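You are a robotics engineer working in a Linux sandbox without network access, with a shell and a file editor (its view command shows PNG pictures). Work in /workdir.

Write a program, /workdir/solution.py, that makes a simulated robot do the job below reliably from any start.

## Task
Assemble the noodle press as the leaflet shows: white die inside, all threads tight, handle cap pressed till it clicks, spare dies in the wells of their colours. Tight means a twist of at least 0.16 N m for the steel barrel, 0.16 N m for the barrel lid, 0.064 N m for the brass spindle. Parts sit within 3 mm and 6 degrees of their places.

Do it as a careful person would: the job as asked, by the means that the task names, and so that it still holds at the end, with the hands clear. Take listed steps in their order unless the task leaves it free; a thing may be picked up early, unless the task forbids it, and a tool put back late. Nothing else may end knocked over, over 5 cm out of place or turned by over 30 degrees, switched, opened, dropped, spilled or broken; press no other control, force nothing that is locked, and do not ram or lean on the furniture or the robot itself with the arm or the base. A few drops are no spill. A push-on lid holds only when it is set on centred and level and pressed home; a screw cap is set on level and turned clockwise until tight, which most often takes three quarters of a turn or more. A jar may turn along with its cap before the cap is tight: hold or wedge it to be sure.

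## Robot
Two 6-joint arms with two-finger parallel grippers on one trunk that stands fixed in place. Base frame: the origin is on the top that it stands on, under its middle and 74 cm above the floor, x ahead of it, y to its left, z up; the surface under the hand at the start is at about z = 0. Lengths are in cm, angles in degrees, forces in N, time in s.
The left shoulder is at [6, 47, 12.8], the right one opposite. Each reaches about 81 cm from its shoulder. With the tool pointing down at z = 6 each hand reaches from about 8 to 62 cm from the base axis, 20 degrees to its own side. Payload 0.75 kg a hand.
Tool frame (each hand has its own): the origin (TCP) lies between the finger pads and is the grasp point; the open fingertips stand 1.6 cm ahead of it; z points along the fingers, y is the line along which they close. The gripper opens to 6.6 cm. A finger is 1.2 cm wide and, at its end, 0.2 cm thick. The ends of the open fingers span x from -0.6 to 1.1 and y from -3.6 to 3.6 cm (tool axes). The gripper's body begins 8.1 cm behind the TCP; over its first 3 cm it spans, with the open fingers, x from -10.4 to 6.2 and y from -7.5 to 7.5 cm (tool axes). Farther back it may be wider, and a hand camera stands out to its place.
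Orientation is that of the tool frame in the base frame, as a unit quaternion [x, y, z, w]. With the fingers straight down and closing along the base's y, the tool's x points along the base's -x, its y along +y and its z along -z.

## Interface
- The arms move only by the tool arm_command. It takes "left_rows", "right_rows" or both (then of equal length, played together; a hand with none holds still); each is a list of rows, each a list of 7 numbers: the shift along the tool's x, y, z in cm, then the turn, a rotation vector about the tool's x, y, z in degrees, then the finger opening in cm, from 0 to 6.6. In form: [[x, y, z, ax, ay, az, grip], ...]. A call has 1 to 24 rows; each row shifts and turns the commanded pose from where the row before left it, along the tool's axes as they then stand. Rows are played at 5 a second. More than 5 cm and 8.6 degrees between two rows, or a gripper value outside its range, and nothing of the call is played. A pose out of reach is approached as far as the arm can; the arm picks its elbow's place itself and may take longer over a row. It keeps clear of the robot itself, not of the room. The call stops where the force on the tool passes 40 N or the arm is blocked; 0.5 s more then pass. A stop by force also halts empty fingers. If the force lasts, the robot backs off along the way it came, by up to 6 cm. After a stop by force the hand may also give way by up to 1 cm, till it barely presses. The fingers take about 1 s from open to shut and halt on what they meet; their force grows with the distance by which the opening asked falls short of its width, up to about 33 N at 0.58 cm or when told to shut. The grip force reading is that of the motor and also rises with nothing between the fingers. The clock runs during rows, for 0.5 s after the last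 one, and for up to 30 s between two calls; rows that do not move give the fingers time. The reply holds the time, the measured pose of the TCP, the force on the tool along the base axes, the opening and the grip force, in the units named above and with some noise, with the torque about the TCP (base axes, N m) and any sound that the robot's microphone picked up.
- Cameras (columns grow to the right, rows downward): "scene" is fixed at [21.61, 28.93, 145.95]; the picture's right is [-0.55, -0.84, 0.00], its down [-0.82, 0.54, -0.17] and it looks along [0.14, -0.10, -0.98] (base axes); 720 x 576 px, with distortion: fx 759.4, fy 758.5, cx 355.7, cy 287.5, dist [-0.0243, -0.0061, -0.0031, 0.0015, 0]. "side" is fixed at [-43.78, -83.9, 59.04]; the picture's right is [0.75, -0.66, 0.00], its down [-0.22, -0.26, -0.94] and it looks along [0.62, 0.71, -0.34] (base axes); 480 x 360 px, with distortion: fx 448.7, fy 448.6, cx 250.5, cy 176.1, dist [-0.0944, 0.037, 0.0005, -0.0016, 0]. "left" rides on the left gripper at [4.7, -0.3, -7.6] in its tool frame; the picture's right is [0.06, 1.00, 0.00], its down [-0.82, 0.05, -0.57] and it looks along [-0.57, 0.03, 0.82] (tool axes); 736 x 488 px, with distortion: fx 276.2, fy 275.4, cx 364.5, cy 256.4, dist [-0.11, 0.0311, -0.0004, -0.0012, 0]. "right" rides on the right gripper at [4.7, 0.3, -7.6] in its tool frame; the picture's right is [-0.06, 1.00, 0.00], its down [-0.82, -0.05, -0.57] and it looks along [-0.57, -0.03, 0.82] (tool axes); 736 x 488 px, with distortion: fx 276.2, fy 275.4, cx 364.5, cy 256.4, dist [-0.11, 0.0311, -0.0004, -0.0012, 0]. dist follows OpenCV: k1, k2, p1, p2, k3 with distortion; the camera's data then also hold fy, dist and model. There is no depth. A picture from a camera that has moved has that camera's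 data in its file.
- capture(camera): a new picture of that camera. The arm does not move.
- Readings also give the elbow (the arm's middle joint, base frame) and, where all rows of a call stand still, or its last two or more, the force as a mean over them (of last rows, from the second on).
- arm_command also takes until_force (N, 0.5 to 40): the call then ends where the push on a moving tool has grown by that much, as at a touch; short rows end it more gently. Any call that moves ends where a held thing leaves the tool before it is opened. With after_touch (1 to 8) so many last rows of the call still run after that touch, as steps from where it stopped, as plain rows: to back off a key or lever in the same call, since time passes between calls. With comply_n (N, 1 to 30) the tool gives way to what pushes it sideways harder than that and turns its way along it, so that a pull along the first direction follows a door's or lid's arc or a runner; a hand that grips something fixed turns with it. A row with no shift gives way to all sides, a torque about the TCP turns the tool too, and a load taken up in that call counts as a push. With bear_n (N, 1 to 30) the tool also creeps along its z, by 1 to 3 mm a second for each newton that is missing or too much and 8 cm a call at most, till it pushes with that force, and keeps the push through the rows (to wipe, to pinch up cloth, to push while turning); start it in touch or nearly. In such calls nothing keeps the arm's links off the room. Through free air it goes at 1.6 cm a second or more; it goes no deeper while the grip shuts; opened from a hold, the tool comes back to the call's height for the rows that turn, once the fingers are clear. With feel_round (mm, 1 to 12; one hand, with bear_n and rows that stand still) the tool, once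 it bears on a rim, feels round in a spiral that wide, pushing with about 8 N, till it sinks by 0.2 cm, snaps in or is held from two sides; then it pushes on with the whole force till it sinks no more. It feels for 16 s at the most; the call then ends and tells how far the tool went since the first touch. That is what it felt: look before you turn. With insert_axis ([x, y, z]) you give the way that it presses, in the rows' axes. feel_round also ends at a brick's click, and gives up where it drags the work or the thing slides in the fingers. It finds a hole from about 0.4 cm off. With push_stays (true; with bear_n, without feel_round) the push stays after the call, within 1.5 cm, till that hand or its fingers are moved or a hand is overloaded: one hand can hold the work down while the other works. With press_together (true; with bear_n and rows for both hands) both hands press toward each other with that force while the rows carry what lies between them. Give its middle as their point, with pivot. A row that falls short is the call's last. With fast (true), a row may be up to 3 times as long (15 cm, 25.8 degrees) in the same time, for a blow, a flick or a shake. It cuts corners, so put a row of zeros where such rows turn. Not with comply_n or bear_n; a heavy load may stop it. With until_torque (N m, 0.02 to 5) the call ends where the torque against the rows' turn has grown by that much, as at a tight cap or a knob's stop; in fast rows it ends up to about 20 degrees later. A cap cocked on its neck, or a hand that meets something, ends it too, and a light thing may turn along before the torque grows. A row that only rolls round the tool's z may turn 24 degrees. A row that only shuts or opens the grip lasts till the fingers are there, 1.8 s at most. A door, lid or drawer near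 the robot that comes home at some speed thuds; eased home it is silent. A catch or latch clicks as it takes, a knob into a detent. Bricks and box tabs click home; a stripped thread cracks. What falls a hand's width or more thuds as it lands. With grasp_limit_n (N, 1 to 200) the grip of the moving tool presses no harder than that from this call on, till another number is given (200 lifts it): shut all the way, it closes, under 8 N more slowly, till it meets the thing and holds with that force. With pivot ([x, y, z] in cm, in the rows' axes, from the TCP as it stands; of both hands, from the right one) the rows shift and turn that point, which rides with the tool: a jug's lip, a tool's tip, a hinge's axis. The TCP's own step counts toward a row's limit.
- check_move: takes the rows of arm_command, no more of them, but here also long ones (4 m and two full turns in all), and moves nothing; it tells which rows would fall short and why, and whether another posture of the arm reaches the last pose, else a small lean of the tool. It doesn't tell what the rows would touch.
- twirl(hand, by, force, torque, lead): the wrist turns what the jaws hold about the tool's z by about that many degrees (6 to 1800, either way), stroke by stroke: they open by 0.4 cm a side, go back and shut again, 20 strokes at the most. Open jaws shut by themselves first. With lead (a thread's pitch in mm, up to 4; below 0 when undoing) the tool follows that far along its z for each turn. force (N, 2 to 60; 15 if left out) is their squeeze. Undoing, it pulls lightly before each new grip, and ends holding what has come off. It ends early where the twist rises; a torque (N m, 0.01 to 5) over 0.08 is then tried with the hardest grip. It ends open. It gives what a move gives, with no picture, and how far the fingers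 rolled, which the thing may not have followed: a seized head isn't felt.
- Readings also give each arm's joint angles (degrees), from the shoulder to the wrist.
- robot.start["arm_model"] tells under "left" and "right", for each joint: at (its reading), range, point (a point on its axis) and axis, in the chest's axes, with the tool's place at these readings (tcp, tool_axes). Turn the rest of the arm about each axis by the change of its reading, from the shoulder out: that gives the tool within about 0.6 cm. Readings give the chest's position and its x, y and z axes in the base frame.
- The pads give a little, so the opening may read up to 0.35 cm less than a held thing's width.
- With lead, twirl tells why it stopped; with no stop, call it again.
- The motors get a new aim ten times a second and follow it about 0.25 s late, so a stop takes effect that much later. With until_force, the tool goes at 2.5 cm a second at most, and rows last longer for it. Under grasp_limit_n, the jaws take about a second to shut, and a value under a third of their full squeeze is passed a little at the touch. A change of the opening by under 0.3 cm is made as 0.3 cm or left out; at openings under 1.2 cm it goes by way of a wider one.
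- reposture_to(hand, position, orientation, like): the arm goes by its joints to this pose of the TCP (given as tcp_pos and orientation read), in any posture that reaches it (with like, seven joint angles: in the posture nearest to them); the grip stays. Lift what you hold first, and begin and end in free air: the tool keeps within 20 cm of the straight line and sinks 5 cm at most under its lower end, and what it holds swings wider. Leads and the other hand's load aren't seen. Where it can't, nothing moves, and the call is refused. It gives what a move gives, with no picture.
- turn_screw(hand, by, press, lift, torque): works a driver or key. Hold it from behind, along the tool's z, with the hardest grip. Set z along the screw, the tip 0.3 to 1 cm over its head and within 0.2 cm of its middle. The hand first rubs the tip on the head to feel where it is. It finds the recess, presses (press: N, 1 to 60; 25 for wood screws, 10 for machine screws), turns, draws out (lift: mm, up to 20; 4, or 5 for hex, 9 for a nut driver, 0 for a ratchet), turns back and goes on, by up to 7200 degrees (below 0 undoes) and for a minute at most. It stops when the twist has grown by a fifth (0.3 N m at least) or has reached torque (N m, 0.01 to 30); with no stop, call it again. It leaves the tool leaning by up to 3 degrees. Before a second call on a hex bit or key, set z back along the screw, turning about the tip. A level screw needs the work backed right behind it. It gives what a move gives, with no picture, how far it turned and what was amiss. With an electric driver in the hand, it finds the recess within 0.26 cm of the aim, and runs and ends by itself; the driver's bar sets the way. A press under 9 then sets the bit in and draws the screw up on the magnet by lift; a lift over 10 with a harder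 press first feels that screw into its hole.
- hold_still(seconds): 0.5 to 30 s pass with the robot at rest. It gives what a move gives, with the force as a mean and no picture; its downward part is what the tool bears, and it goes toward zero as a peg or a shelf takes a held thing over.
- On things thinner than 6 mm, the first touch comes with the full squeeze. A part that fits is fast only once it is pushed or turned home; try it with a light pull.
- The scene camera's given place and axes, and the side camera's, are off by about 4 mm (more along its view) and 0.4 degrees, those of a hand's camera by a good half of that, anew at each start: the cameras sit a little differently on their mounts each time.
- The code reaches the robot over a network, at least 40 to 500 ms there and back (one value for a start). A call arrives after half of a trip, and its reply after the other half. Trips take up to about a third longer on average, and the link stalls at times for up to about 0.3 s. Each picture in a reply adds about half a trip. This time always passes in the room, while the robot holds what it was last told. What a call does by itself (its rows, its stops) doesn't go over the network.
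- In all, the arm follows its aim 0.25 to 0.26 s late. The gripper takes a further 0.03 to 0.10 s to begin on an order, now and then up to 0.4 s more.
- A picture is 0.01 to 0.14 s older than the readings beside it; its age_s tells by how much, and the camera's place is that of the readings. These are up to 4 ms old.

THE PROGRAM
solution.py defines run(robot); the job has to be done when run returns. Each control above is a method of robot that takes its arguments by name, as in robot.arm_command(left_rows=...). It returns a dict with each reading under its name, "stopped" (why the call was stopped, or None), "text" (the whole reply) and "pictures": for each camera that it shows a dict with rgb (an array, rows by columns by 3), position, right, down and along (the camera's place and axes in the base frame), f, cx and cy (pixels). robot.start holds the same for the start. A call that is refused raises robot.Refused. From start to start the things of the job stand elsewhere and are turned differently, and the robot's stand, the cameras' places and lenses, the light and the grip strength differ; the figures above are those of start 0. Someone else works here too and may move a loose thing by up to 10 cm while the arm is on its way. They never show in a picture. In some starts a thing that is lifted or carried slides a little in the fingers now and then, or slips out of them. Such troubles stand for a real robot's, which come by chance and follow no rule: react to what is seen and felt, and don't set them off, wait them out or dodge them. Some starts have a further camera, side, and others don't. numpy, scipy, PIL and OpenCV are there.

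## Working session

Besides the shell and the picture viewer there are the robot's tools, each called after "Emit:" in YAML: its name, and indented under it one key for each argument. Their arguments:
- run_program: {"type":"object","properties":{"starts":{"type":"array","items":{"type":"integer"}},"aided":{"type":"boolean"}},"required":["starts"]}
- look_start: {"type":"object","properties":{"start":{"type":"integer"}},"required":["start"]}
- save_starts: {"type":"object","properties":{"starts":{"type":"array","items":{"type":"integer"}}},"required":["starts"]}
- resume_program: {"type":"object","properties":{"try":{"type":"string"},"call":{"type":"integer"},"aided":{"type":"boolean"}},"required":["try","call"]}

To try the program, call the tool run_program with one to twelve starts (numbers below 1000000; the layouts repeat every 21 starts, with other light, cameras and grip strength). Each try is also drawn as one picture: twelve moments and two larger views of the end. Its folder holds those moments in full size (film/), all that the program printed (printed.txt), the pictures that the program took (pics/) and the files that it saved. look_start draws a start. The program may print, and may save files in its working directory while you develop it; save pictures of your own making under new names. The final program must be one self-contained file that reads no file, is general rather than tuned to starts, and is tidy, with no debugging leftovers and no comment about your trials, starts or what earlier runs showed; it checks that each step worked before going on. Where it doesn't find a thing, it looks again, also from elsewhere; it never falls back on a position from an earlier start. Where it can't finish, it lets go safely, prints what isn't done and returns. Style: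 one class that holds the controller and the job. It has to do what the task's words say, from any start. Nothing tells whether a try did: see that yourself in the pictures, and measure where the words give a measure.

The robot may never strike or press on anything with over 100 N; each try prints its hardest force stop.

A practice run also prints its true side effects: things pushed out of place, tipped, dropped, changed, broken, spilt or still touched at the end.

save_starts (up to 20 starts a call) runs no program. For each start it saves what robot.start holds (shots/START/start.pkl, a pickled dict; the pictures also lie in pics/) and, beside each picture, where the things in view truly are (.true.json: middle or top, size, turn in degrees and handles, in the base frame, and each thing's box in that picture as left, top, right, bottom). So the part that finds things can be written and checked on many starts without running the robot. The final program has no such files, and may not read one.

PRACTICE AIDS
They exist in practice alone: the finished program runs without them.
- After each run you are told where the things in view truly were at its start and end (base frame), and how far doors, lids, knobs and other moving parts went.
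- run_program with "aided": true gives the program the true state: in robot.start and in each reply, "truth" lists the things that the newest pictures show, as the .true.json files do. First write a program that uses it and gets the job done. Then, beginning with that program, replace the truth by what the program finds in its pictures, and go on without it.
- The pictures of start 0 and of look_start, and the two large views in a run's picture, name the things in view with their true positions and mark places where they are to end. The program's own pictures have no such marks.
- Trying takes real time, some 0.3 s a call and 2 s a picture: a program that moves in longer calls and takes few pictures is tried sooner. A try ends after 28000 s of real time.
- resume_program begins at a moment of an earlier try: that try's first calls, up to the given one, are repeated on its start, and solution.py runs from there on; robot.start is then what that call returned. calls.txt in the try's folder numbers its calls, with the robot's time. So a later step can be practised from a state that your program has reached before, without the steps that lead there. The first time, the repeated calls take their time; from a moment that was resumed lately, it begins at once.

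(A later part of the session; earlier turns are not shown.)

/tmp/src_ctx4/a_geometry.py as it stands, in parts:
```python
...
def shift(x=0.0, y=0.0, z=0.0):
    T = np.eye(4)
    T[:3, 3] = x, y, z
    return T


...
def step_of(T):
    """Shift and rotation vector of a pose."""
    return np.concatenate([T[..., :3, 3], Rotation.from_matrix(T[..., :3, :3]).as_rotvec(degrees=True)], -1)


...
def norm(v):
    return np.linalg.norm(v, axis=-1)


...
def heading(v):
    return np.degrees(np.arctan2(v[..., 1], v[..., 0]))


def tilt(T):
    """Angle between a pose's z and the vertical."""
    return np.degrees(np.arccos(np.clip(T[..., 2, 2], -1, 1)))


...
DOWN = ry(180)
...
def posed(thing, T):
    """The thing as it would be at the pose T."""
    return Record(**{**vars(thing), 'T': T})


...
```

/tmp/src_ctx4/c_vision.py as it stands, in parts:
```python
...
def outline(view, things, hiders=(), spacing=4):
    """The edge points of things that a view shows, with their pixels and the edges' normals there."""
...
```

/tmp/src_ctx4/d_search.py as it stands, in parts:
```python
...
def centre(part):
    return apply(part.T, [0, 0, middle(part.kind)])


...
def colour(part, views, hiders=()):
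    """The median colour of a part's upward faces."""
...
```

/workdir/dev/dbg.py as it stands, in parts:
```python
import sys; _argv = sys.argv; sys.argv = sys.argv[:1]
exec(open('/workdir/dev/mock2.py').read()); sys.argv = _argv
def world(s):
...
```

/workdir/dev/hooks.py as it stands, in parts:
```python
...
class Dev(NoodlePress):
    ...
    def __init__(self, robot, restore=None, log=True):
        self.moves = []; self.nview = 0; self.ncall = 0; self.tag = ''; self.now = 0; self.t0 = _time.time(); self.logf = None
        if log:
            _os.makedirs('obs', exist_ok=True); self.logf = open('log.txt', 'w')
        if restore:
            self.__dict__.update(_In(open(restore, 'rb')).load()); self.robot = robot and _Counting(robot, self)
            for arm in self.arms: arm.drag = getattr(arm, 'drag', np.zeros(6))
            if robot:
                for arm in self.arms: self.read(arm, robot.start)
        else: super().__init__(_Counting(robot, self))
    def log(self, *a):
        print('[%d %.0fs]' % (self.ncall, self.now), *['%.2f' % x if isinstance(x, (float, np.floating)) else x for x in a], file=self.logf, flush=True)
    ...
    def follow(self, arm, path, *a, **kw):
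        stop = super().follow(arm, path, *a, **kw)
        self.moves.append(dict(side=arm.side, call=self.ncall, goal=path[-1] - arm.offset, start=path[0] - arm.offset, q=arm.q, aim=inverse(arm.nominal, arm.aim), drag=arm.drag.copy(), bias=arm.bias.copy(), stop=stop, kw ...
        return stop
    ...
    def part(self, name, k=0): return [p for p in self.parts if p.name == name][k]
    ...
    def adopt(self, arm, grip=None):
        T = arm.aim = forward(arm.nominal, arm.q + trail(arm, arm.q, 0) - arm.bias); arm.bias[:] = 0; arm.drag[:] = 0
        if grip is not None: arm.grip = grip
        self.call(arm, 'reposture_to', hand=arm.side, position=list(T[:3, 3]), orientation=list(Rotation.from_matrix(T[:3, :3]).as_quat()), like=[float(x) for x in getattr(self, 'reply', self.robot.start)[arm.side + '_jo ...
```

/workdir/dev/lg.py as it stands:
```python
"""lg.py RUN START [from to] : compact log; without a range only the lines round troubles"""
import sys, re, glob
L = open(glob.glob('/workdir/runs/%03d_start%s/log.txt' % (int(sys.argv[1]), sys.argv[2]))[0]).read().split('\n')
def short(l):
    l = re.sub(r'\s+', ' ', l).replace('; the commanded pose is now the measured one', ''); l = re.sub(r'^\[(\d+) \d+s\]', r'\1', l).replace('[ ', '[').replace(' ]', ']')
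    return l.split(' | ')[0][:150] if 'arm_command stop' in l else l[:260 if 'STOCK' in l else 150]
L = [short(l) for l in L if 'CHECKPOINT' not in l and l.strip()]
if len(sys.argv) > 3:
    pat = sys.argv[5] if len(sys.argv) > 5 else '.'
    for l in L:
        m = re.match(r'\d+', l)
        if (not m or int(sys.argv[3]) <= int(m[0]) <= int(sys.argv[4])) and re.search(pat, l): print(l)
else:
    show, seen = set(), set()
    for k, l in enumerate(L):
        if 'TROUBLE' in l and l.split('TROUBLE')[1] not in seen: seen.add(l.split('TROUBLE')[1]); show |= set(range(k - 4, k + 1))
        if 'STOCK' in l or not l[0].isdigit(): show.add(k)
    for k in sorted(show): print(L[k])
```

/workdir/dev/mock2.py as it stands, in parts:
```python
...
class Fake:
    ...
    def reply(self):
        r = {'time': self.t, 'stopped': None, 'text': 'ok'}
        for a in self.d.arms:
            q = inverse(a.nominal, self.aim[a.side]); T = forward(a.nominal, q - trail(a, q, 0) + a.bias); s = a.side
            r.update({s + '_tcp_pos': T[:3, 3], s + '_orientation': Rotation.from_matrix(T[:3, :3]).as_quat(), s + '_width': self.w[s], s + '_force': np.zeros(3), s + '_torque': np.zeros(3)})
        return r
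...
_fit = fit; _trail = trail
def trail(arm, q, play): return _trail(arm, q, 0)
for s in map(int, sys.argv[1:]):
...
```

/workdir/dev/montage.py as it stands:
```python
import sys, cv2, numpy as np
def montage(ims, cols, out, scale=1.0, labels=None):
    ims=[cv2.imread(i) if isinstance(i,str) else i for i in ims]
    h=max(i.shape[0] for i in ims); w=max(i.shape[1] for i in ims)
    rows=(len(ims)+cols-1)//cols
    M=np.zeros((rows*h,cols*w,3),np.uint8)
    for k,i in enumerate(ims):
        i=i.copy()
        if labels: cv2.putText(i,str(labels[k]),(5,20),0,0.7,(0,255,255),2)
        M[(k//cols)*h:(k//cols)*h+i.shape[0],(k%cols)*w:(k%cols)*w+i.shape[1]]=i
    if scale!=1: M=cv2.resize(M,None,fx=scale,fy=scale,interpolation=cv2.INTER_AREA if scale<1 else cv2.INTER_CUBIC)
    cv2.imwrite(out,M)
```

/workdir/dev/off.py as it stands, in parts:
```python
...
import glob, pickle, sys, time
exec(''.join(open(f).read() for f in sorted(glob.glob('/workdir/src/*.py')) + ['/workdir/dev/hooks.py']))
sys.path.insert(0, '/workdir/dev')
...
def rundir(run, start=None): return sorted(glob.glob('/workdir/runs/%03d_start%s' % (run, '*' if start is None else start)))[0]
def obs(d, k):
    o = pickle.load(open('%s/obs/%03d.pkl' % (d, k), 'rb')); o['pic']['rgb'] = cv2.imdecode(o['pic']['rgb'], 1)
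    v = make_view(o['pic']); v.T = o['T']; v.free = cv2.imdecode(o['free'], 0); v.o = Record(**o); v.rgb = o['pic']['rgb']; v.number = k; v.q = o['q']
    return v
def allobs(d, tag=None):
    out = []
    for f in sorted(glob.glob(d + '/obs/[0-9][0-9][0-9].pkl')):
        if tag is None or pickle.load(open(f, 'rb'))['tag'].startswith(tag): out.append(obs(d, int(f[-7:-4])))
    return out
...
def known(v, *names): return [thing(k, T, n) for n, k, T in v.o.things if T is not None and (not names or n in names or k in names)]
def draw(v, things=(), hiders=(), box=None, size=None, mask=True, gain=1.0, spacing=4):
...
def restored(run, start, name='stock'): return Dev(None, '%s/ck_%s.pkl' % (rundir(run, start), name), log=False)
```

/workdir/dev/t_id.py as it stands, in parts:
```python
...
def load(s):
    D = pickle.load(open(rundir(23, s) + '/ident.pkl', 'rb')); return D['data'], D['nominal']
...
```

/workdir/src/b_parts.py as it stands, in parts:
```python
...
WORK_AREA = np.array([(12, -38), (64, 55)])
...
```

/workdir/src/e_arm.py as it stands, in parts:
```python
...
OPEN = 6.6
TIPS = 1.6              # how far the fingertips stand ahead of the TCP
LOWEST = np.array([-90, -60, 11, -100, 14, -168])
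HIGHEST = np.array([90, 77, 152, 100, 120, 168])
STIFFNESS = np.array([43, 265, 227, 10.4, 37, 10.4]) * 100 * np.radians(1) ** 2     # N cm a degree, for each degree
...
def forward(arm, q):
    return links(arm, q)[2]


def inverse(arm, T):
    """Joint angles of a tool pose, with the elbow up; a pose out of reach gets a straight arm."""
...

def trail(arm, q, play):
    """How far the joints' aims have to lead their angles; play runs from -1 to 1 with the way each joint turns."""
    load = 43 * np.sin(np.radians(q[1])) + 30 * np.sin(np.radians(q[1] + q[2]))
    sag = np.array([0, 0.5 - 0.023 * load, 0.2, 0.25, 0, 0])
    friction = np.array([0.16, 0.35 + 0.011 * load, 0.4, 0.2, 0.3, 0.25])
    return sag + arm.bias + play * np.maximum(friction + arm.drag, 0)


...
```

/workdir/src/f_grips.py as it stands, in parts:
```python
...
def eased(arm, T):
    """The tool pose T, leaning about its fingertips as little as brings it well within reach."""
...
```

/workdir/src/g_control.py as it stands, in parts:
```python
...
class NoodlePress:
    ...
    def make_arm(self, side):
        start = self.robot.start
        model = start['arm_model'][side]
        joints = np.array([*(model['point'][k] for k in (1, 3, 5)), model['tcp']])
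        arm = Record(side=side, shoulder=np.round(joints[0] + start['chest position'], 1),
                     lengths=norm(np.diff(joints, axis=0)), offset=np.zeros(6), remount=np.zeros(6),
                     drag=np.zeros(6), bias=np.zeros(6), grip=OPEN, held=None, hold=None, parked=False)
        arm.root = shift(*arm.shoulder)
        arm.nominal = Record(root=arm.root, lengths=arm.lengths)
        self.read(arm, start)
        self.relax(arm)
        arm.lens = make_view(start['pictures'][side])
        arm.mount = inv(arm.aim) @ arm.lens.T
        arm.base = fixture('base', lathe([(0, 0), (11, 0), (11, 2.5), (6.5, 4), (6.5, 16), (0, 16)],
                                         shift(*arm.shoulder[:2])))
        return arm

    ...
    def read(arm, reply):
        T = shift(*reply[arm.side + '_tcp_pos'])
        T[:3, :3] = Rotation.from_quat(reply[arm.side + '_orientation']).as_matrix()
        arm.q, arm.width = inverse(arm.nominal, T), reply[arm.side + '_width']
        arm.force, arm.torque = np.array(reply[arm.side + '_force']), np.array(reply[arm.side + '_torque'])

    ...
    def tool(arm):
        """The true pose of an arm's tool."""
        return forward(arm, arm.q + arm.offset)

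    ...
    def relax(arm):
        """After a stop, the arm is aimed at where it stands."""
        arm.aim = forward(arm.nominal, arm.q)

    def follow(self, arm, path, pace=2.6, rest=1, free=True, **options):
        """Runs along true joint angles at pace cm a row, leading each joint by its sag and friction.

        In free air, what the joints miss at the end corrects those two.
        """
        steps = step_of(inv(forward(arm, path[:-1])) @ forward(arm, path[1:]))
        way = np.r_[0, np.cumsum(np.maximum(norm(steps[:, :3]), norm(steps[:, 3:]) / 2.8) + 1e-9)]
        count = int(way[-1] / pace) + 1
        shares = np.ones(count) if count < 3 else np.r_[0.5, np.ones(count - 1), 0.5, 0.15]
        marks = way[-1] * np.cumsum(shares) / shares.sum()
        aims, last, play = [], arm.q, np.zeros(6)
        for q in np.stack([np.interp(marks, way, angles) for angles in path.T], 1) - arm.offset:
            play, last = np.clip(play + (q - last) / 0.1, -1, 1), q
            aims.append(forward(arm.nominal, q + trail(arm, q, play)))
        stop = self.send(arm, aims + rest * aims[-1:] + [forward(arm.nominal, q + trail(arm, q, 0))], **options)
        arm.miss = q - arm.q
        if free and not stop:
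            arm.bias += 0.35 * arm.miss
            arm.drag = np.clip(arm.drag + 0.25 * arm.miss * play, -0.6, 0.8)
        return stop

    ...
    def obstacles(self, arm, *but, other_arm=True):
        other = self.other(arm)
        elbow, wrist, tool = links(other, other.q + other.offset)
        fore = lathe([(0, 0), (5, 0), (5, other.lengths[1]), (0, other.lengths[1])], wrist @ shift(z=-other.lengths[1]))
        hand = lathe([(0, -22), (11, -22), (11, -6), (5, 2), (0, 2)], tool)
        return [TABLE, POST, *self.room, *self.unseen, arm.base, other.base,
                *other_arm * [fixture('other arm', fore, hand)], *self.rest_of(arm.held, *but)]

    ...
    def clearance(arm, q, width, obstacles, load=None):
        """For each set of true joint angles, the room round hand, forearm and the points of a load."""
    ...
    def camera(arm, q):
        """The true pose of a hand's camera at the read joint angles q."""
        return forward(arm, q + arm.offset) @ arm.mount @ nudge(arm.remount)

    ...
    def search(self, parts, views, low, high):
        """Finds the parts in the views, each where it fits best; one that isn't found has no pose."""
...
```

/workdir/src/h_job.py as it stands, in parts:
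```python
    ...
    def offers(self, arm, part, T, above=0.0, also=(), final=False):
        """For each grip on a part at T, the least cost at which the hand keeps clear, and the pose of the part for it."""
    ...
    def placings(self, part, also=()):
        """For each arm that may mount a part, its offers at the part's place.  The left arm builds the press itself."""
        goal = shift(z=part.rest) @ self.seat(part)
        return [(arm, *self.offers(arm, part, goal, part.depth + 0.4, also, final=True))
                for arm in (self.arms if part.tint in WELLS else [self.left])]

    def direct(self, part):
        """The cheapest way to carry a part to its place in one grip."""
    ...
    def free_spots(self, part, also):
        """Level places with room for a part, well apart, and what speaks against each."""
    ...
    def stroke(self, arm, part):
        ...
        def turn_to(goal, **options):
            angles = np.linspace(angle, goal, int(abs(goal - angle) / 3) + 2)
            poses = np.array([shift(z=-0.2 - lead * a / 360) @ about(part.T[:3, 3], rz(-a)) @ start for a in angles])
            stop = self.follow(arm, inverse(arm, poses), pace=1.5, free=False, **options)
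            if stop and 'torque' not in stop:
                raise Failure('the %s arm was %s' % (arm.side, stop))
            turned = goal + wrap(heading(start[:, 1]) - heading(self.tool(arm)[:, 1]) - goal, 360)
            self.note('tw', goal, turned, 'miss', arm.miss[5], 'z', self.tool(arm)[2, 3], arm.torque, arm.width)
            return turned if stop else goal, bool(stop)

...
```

```bash
cd /workdir/dev && cat > t_id4.py <<'EOF'
from off import *
run=int(sys.argv[1])
D = [d for f in glob.glob('/workdir/runs/%03d_start*/ident.pkl'%run) for d in pickle.load(open(f, 'rb'))['data']]
for mode in sorted({d['mode'] for d in D}):
  for name, sel in (('bent', lambda d: d['q'][2] > 35), ('straight', lambda d: d['q'][2] <= 35)):
    S = [d for d in D if d['mode'] == mode and sel(d)]; E = np.array([d['errs'] for d in S]); lat = norm(E[:, 1:, :2])
    print(mode, name, len(S), 'settle n %.1f' % np.mean([d['n'] for d in S]), 'mean', E[:, 1:].mean((0, 1)), 'rms', np.sqrt((E[:, 1:] ** 2).mean((0, 1))), 'lat 90%% %.2f max %.2f' % (np.percentile(lat, 90), lat.max()), 'dz max %.2f' % np.abs(E[:, 1:, 2]).max())
M = [m for f in glob.glob('/workdir/runs/%03d_start*/ident.pkl'%run) for m in pickle.load(open(f, 'rb'))['moves'] if m['side'] == 'left']
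for tag in sorted({m['tag'] for m in M if m['tag'] != ''}):
    S = [m for m in M if m['tag'] == tag and m['q'][2] > 35]; P = np.array([m['play'] for m in S]); miss = np.array([m['goal'] - m['q'] for m in S])
    print(tag, 'miss+', np.array([miss[P[:, j] == 1, j].mean() for j in range(6)]), 'miss-', np.array([miss[P[:, j] == -1, j].mean() for j in range(6)]), 'sd', np.array([miss[P[:, j] == 1, j].std() for j in range(6)]))
EOF
python3 t_id4.py 24
```

```text
0 bent 28 settle n 1.3 mean [-0.    0.01  0.    0.01  0.   -0.  ] rms [0.06 0.04 0.11 0.11 0.15 0.11] lat 90% 0.11 max 0.17 dz max 0.43
0 straight 8 settle n 1.5 mean [-0.    0.01 -0.08  0.    0.05  0.03] rms [0.07 0.04 0.2  0.09 0.18 0.08] lat 90% 0.13 max 0.16 dz max 0.47
1 bent 28 settle n 1.9 mean [ 0.01  0.    0.05  0.01 -0.31 -0.01] rms [0.05 0.04 0.13 0.11 0.47 0.13] lat 90% 0.10 max 0.17 dz max 0.35
1 straight 8 settle n 0.9 mean [-0.01  0.01 -0.13 -0.02  0.31 -0.04] rms [0.04 0.03 0.27 0.08 0.49 0.12] lat 90% 0.08 max 0.11 dz max 0.58
2 bent 28 settle n 1.9 mean [ 0.02  0.    0.05  0.01 -0.32 -0.02] rms [0.05 0.04 0.15 0.13 0.5  0.15] lat 90% 0.10 max 0.14 dz max 0.42
2 straight 8 settle n 0.9 mean [ 0.01 -0.   -0.07 -0.    0.33 -0.01] rms [0.05 0.05 0.26 0.11 0.5  0.12] lat 90% 0.11 max 0.14 dz max 0.65
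3 bent 28 settle n 2.6 mean [ 0.02  0.    0.02  0.   -0.23  0.02] rms [0.05 0.05 0.15 0.12 0.5  0.12] lat 90% 0.11 max 0.16 dz max 0.53
3 straight 8 settle n 1.2 mean [-0.01 -0.01  0.03  0.01  0.02 -0.01] rms [0.05 0.05 0.2  0.11 0.49 0.11] lat 90% 0.09 max 0.13 dz max 0.43
4 bent 28 settle n 1.6 mean [ 0.01 -0.01 -0.01  0.    0.01 -0.02] rms [0.05 0.05 0.13 0.13 0.18 0.14] lat 90% 0.10 max 0.18 dz max 0.34
4 straight 8 settle n 2.0 mean [-0.01  0.02  0.06  0.01 -0.05  0.01] rms [0.04 0.05 0.17 0.1  0.19 0.1 ] lat 90% 0.09 max 0.12 dz max 0.44
0 miss+ [ 0.03 -0.03  0.    0.06  0.03  0.02] miss- [-0.02  0.04 -0.03 -0.06 -0.01 -0.05] sd [0.07 0.14 0.2  0.14 0.21 0.14]
1 miss+ [ 0.07 -0.05  0.08  0.09  0.04  0.04] miss- [-0.03  0.01  0.   -0.08 -0.07 -0.06] sd [0.09 0.11 0.25 0.17 0.2  0.21]
2 miss+ [ 0.01 -0.05  0.09 -0.01  0.04 -0.01] miss- [-0.05  0.1  -0.07  0.02 -0.05 -0.03] sd [0.11 0.12 0.27 0.17 0.2  0.24]
3 miss+ [ 0.   -0.11  0.09  0.03  0.02  0.04] miss- [-0.04  0.08 -0.04 -0.03 -0.06 -0.02] sd [0.08 0.13 0.27 0.18 0.24 0.2 ]
4 miss+ [ 0.04 -0.09  0.02  0.03 -0.01  0.  ] miss- [-0.02  0.07 -0.   -0.01  0.02 -0.03] sd [0.09 0.13 0.26 0.18 0.2  0.21]
```

```bash
cd /workdir && cp -r src /tmp/src_ctx5 && python3 - <<'EOF'
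import re
def sub(f, a, b, n=1):
    s = open(f).read(); assert s.count(a) >= 1, (f, a); open(f, 'w').write(s.replace(a, b) if n == 0 else s.replace(a, b, n))
sub('src/e_arm.py', '''def trail(arm, q, play):''', '''def trail(q, play):''')
sub('src/e_arm.py', '''    sag = np.array([0, 0.5 - 0.023 * load, 0.2, 0.25, 0, 0])
    friction = np.array([0.16, 0.35 + 0.011 * load, 0.4, 0.2, 0.3, 0.25])
    return sag + arm.bias + play * np.maximum(friction + arm.drag, 0)
''', '''    sag = np.array([0, 0.79 - 0.0272 * load, 0, 0, 0, 0])
    return sag + play * np.array([0.15, 0.37 + 0.0139 * load, 0.41, 0.24, 0.26, 0.22])
''')
sub('src/e_arm.py', 'np.array([-90, -60, 11', 'np.array([-130, -60, 11')
sub('src/e_arm.py', 'np.array([90, 77, 152', 'np.array([130, 77, 152')
g = 'src/g_control.py'
sub(g, "drag=np.zeros(6), bias=np.zeros(6), grip=OPEN", "grip=OPEN")
sub(g, "        arm.aim = forward(arm.nominal, arm.q)\n", "        arm.aim, arm.moves = forward(arm.nominal, arm.q), 0\n")
sub(g, "In free air, what the joints miss at the end corrects those two.", "In free air, what the joints miss at the end corrects the reckoning of where the arm is aimed.")
sub(g, "q + trail(arm, q, play)", "q + trail(q, play)")
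sub(g, '''[forward(arm.nominal, q + trail(arm, q, 0))], **options)
        arm.miss = q - arm.q
        if free and not stop:
            arm.bias += 0.35 * arm.miss
            arm.drag = np.clip(arm.drag + 0.25 * arm.miss * play, -0.6, 0.8)
''', '''[forward(arm.nominal, q + trail(q, 0))], **options)
        if free and not stop:
            arm.moves += 1
            miss = np.clip(q - arm.q, -1, 1) * np.abs(play)
            arm.aim = forward(arm.nominal, inverse(arm.nominal, arm.aim) - max(1 / (arm.moves + 1), 0.15) * miss)
''')
sub('src/h_job.py', "'miss', arm.miss[5], ", "")
sub('dev/hooks.py', "drag=arm.drag.copy(), bias=arm.bias.copy(), ", "")
sub('dev/hooks.py', "arm.drag = getattr(arm, 'drag', np.zeros(6))", "arm.moves = getattr(arm, 'moves', 0)")
sub('dev/hooks.py', "arm.q + trail(arm, arm.q, 0) - arm.bias); arm.bias[:] = 0; arm.drag[:] = 0", "arm.q + trail(arm.q, 0)); arm.moves = 0")
sub('dev/mock2.py', "q - trail(a, q, 0) + a.bias", "q - trail(q, 0)")
sub('dev/mock2.py', "def trail(arm, q, play): return _trail(arm, q, 0)", "def trail(q, play): return _trail(q, 0)")
EOF
python3 dev/lg.py 22 1 619 630 | cut -c1-120; python3 dev/lg.py 22 2 89 700 'relay|MOUNT|find|TROUBLE' | cut -c1-110 | head -30; ls runs/022_start2/ck*
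cd dev; cat > t_a.py <<'EOF'
from off import *
d = restored(22, 2, '651'); h = d.part('handle'); print(centre(h), tilt(h.T), step_of(h.place))
for t in d.things: print(t.name, t.T is not None and centre(t), end='; ')
for arm in d.arms: print(arm.side, d.offers(arm, h, h.T)[0].min())
print(d.placings(h)[0][1], d.free_spots(h, ()))
EOF
python3 t_a.py
```

```text
619 sink -0.45 [-0.12 -0.13 -0.06 -0.04 0.51 0.79] [1.2 1.6 3.4]
619 in -0.06
619 stroke 50 lean 39.32 [-35.17 26.95 72.31 -34.94 60.2 -115.63]
620 tw 50 50.21 miss -0.56 z 19.67 [-0.15 0.08 0.03] 2.47
628 TROUBLE the fingers do not get round the spindle
628 RECOVER
630 view 108
630 carrier bridge 0.72 396 [-0.01 -0.08 0.03 -0.04 0.04 -0.46]
630 sits spindle 0.62 135 [-0.04 0.06 -0.1 -0.78 -0.02 -0.]
630 MOUNT spindle
89 MOUNT bowl
115 MOUNT pillar
143 MOUNT pillar
167 MOUNT bridge
190 MOUNT white die
211 MOUNT barrel
286 MOUNT piston
321 MOUNT lid
321 relay 0.88 right [23. -0.87 1.2]
355 TROUBLE the left arm was stopped on its way
370 find lid 5 0.76 (array([20.05, 6.88, 2.31]), np.float64(0.48222129827925464))
370 MOUNT lid
458 MOUNT spindle
458 relay 3.15 right [20.07 -0.87 2.48]
461 TROUBLE the spindle is not where it was
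472 find spindle 5 0.49 (array([30.71, -13.09, 2.46]), np.float64(90.85237231680435))
472 MOUNT spindle
472 relay 3.20 right [20.07 -0.87 2.48]
645 MOUNT handle
651 TROUBLE there is no way to grasp the handle
664 find handle 5 0.75 (array([31.85, -23.28, 1.71]), np.float64(0.26158091180755416))
664 MOUNT handle
672 TROUBLE there is no way to grasp the handle
686 find handle 5 0.74 (array([31.86, -23.27, 1.68]), np.float64(0.15338541916880347))
686 MOUNT handle
694 TROUBLE there is no way to grasp the handle
runs/022_start2/ck_115.pkl
runs/022_start2/ck_143.pkl
runs/022_start2/ck_167.pkl
runs/022_start2/ck_190.pkl
runs/022_start2/ck_211.pkl
runs/022_start2/ck_286.pkl
runs/022_start2/ck_321.pkl
runs/022_start2/ck_355.pkl
runs/022_start2/ck_370.pkl
runs/022_start2/ck_458.pkl
runs/022_start2/ck_461.pkl
runs/022_start2/ck_472.pkl
runs/022_start2/ck_645.pkl
runs/022_start2/ck_651.pkl
runs/022_start2/ck_664.pkl
runs/022_start2/ck_672.pkl
runs/022_start2/ck_686.pkl
runs/022_start2/ck_694.pkl
runs/022_start2/ck_708.pkl
runs/022_start2/ck_716.pkl
runs/022_start2/ck_730.pkl
runs/022_start2/ck_738.pkl
runs/022_start2/ck_752.pkl
runs/022_start2/ck_760.pkl
runs/022_start2/ck_774.pkl
runs/022_start2/ck_782.pkl
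runs/022_start2/ck_796.pkl
runs/022_start2/ck_804.pkl
runs/022_start2/ck_818.pkl
runs/022_start2/ck_826.pkl
runs/022_start2/ck_840.pkl
runs/022_start2/ck_848.pkl
runs/022_start2/ck_862.pkl
runs/022_start2/ck_89.pkl
[ 31.82 -23.29   1.71] 0.44901458202058714 [  0.     0.    10.43   0.     0.   -26.94]
foot [41.49  9.05  2.53]; board [33.97  9.    0.6 ]; bowl [41.49  9.05  4.63]; pillar [41.57  1.45  6.12]; pillar [41.4  16.65  6.12]; bridge [41.47  9.15  9.25]; white die [41.47  9.15 10.22]; barrel [41.47  9.15 12.34]; piston [41.47  9.15 12.93]; lid [41.47  9.15 15.58]; spindle [41.47  9.15 17.92]; handle [ 31.82 -23.29   1.71]; cap [26.31 13.34  1.83]; red die [ 52.71 -15.73   1.61]; green die [ 37.5  -10.04   2.  ]; yellow die [ 26.   -10.71   2.09]; holder [30.68 31.45  1.23]; holder [ 45.31 -15.78   2.35]; holder [30.86 24.97  1.19]; left inf
right 0.11935169512279746
[0.82 0.43 0.14 1.27 0.14 0.43  inf  inf  inf  inf  inf  inf  inf  inf  inf  inf  inf  inf  inf  inf  inf  inf  inf  inf  inf  inf  inf  inf  inf  inf  inf  inf  inf  inf  inf  inf  inf  inf  inf
  inf  inf  inf] (array([[ 32.  , -20.09,   1.2 ],
       [ 41.  ,  28.7 ,   1.2 ],
       [ 39.5 ,  37.57,   1.2 ],
       [ 36.5 , -20.09,   1.2 ],
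       [ 41.  ,  33.13,   1.2 ],
       [ 27.5 , -20.09,   1.2 ],
       [ 24.5 ,  39.04,   1.2 ],
       [ 35.  ,  39.04,   1.2 ]]), array([0.11, 0.26, 0.26, 0.27, 0.28, 0.39, 0.48, 0.57]))
```

```bash
cd /workdir && python3 dev/lg.py 22 2 458 520 | cut -c1-110 | head -32; cd dev; cat > t_a.py <<'EOF'
from off import *
D = rundir(22, 2); tiles = []
a = restored(22, 2, '458').part('spindle'); b = restored(22, 2, '472').part('spindle'); print(centre(a), a.T[:3, 2], centre(b), b.T[:3, 2])
for k, p in ((70, a), (70, b), (71, b), (73, b), (75, b), (76, b)):
    v = obs(D, k); tiles.append(draw(v, [p], size=400, gain=1.2, spacing=3))
cv2.imwrite('/workdir/out/m.png', np.vstack([np.hstack(tiles[:3]), np.hstack(tiles[3:])]))
EOF
python3 t_a.py
```

```text
458 view 69
458 carrier bridge 0.71 238 [0.04 -0.03 0.02 -0. -0.02 -0.46]
458 sits lid 0.72 266 [-0.01 0.01 0.08 -0.45 0.22 0.]
458 MOUNT spindle
458 direct spindle inf
458 relay 3.15 right [20.07 -0.87 2.48]
461 view 70
461 take spindle right lean 29.98 0.20 122 [-0.26 0.28 -0.03 0.33 -1.45 3.86]
461 TROUBLE the spindle is not where it was
461 RECOVER
464 view 71
466 view 72
468 view 73
470 view 74
472 view 75
472 find spindle 5 0.49 (array([30.71, -13.09, 2.46]), np.float64(90.85237231680435))
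472 MOUNT spindle
472 direct spindle inf
472 relay 3.20 right [20.07 -0.87 2.48]
475 view 76
475 take spindle right lean 20.85 0.58 132 [-0.01 0.01 -0.07 -0.04 0.24 -0.55]
479 grip spindle -0.10 [-0.09 0.09 -0.05 0.13 -0.08 0.31]
483 view 77
483 load 0.53 124 [-0.01 -0.04 0.05 0.16 -0.03 0.48]
486 over [0.64 -0.03 0.01 -0.03 -0.11 0.15] lean 20.05
487 sink 0.34 [0.31 0. 0.01 0.19 -0.11 0.19] [-0.6 -1.1 -1.1]
488 sink 0.04 [-0.03 0.01 0.02 0.08 -0.1 0.06] [-0.4 -0.9 -1.8]
489 sink -0.26 [-0.07 -0.03 0.03 0.06 0.01 0.17] [0.3 0.5 -0.2]
490 sink -0.56 [-0.09 -0.04 0.05 -0.05 0.01 0.15] [0.8 -0.6 0.4]
498 view 78
498 take spindle left lean 40.00 0.63 115 [0.08 -0.23 -0.11 -0. 0.67 -0.]
503 grip spindle -0.10 [-0.03 0.02 -0.18 -0.15 0.3 0.09]
[ 31.04 -14.66   2.54] [-0.99 -0.17  0.  ] [ 30.71 -13.09   2.46] [-0.98 -0.18 -0.01]
```

View /workdir/out/m.png

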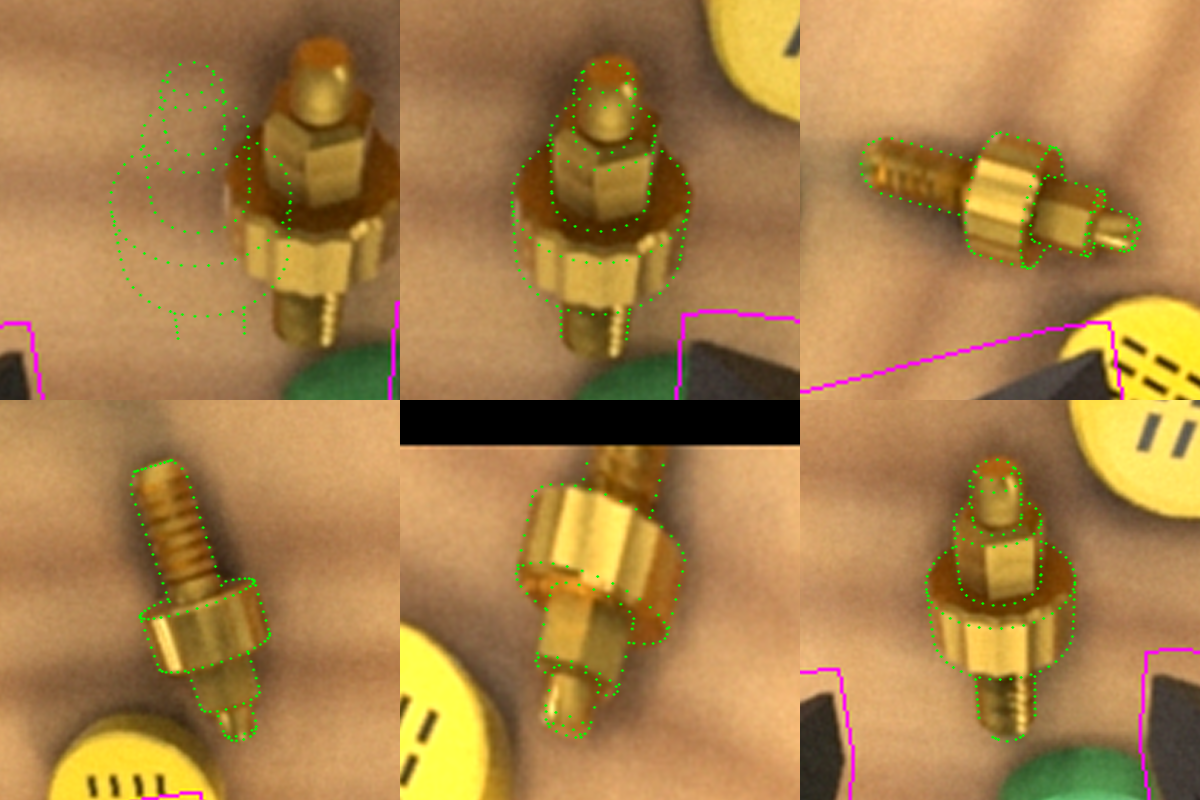

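```bash
cd /workdir/dev; cat > t_s.py <<'EOF'
"""t_s.py RUN START CK kind [v0 v1]: candidates of a search, offline"""
from off import *
run, s, ck, kind = int(sys.argv[1]), sys.argv[2], sys.argv[3], sys.argv[4]
d = restored(run, s, ck); D = rundir(run, s)
V = [obs(D, k) for k in range(int(sys.argv[5]), int(sys.argv[6]) + 1)] if len(sys.argv) > 5 else [v for v in allobs(D) if v.o.call <= int(ck)]
for v in V: v.arm = d.left if v.o.side == 'left' else d.right; v.T = d.camera(v.arm, v.q)
part = d.part(kind); _l, _h, _w = locate, has_tint, d.lies_well
def has_tint(p, *a):
    r = _h(p, *a); c = colour(p, *a) + 1; print('cand', centre(p), 'tilt %.0f' % tilt(p.T), r, np.log(c[1:] / c[0])); return r
def locate(p, *a):
    r = _l(p, *a); print('   score %.2f' % r[0], r[1] is not None and (centre(posed(p, r[1])), round(tilt(r[1])), _w(posed(p, r[1]), a[-1]))); return r
t = time.time(); d.search([part], V, *WORK_AREA); print(len(V), part.score, time.time() - t)
EOF
python3 t_s.py 22 1 92 spindle; cat > t_a.py <<'EOF'
from off import *
d = restored(22, 0, '185'); import os
b = d.part('bridge'); print(centre(b), heading(b.T[:, 0]), d.tool(d.left)[:3, 3], d.left.q)
plan = d.direct(b); arm = plan.arm; arm.grip = plan.grip.opening; goal = eased(arm, plan.start @ plan.grip.T @ shift(z=-5)); print(goal[:3, 3], tilt(goal @ DOWN), inverse(arm, goal))
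for o in d.obstacles(arm): print(o.name, d.clearance(arm, inverse(arm, np.array([d.tool(arm), goal])), 6.6, [o]), end='; ') if d.clearance(arm, inverse(arm, np.array([d.tool(arm), goal])), 6.6, [o]).min() < 2 else 0
EOF
python3 t_a.py
```

```text
38 0.42 11.670812606811523
[34.55 51.67  1.5 ] -78.65490420753319 [45.23 50.13 12.52] [   0.23   31.56   72.76    8.38   92.06 -151.55]
[34.86 52.3   8.34] 4.904962233642806 [ 13.6    7.26 112.51  -5.12  62.08   4.78]
walls [2.5 0.3]; 
```

```bash
cd /workdir/dev; cat > t_a.py <<'EOF'
from off import *
tiles = []
for s, k, name in ((0, 99, 'yellow die'), (0, 100, 'yellow die'), (0, 95, 'red die')):
    v = obs(rundir(22, s), k); print(v.o.call, v.o.held)
    p = known(v, name)[0]
    tiles.append([draw(v, [p], size=430, gain=1.0, spacing=5)]); b = outline(v, [p])[1]; tiles[-1].append(draw(v, [], box=(*(b.min(0) + b.max(0)) / 2, np.ptp(b, axis=0).max() * .65 + 6), size=430, mask=False))
cv2.imwrite('/workdir/out/m.png', np.hstack([np.vstack(t) for t in tiles]))
EOF
python3 t_a.py
```

```text
826 yellow die
836 None
789 NoneTraceback (most recent call last):
  File "/workdir/dev/t_a.py", line 6, in <module>
    tiles.append([draw(v, [p], size=430, gain=1.0, spacing=5)]); b = outline(v, [p])[1]; tiles[-1].append(draw(v, [], box=(*(b.min(0) + b.max(0)) / 2, np.ptp(b, axis=0).max() * .65 + 6), size=430, mask=False))
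                                                                                                                             ~~~~~^^^
    return umr_minimum(a, axis, None, out, keepdims, initial, where)
ValueError: zero-size array to reduction operation minimum which has no identity
```

View /workdir/out/m.png

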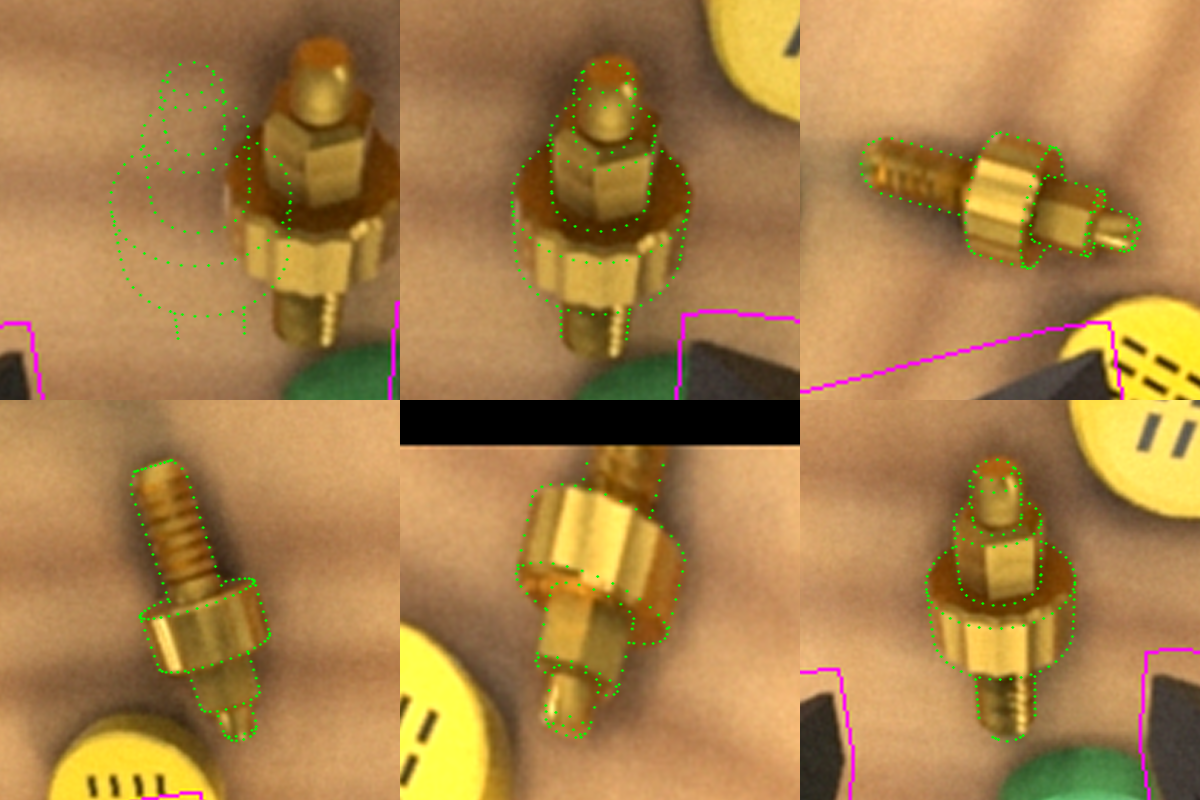

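```bash
cd /workdir/dev; cat > t_a.py <<'EOF'
from off import *
tiles = []
for s, k, name in ((0, 98, 'yellow die'), (0, 99, 'yellow die'), (0, 100, 'yellow die')):
    v = obs(rundir(22, s), k); print(v.o.call, v.o.held)
    p = known(v, name)[0]; b = outline(v, [p])[1]; box = (*(b.min(0) + b.max(0)) / 2, np.ptp(b, axis=0).max() * .7 + 6)
    tiles.append([draw(v, [p], box=box, size=430, gain=1.0, spacing=5), draw(v, [], box=box, size=430, mask=False)])
cv2.imwrite('/workdir/out/m.png', np.hstack([np.vstack(t) for t in tiles]))
EOF
python3 t_a.py; python3 lg.py 22 0 811 826 | cut -c1-120
```

```text
815 None
826 yellow die
836 None
811 view 97
811 carrier foot 0.78 729 [-0.01 -0.01 -0.02 -0.03 -0.17 0.02]
811 sits green die 0.88 61 [0.07 -0.03 -0.22 0.18 -0.84 -0.]
811 MOUNT yellow die
811 direct yellow die 0.00
815 view 98
815 take yellow die right lean 0.82 0.88 89 [0.02 -0.04 -0.09 -0.83 0.37 -0.03]
823 grip yellow die -0.17 [0.1 0.06 -0. -0.08 0.28 0.07]
826 view 99
826 load 0.82 101 [0.03 -0.07 -0.04 1.85 4.51 -0.44]
826 carrier foot 0.75 694 [0.04 0.05 0.03 0.06 -0.07 0.09]
```

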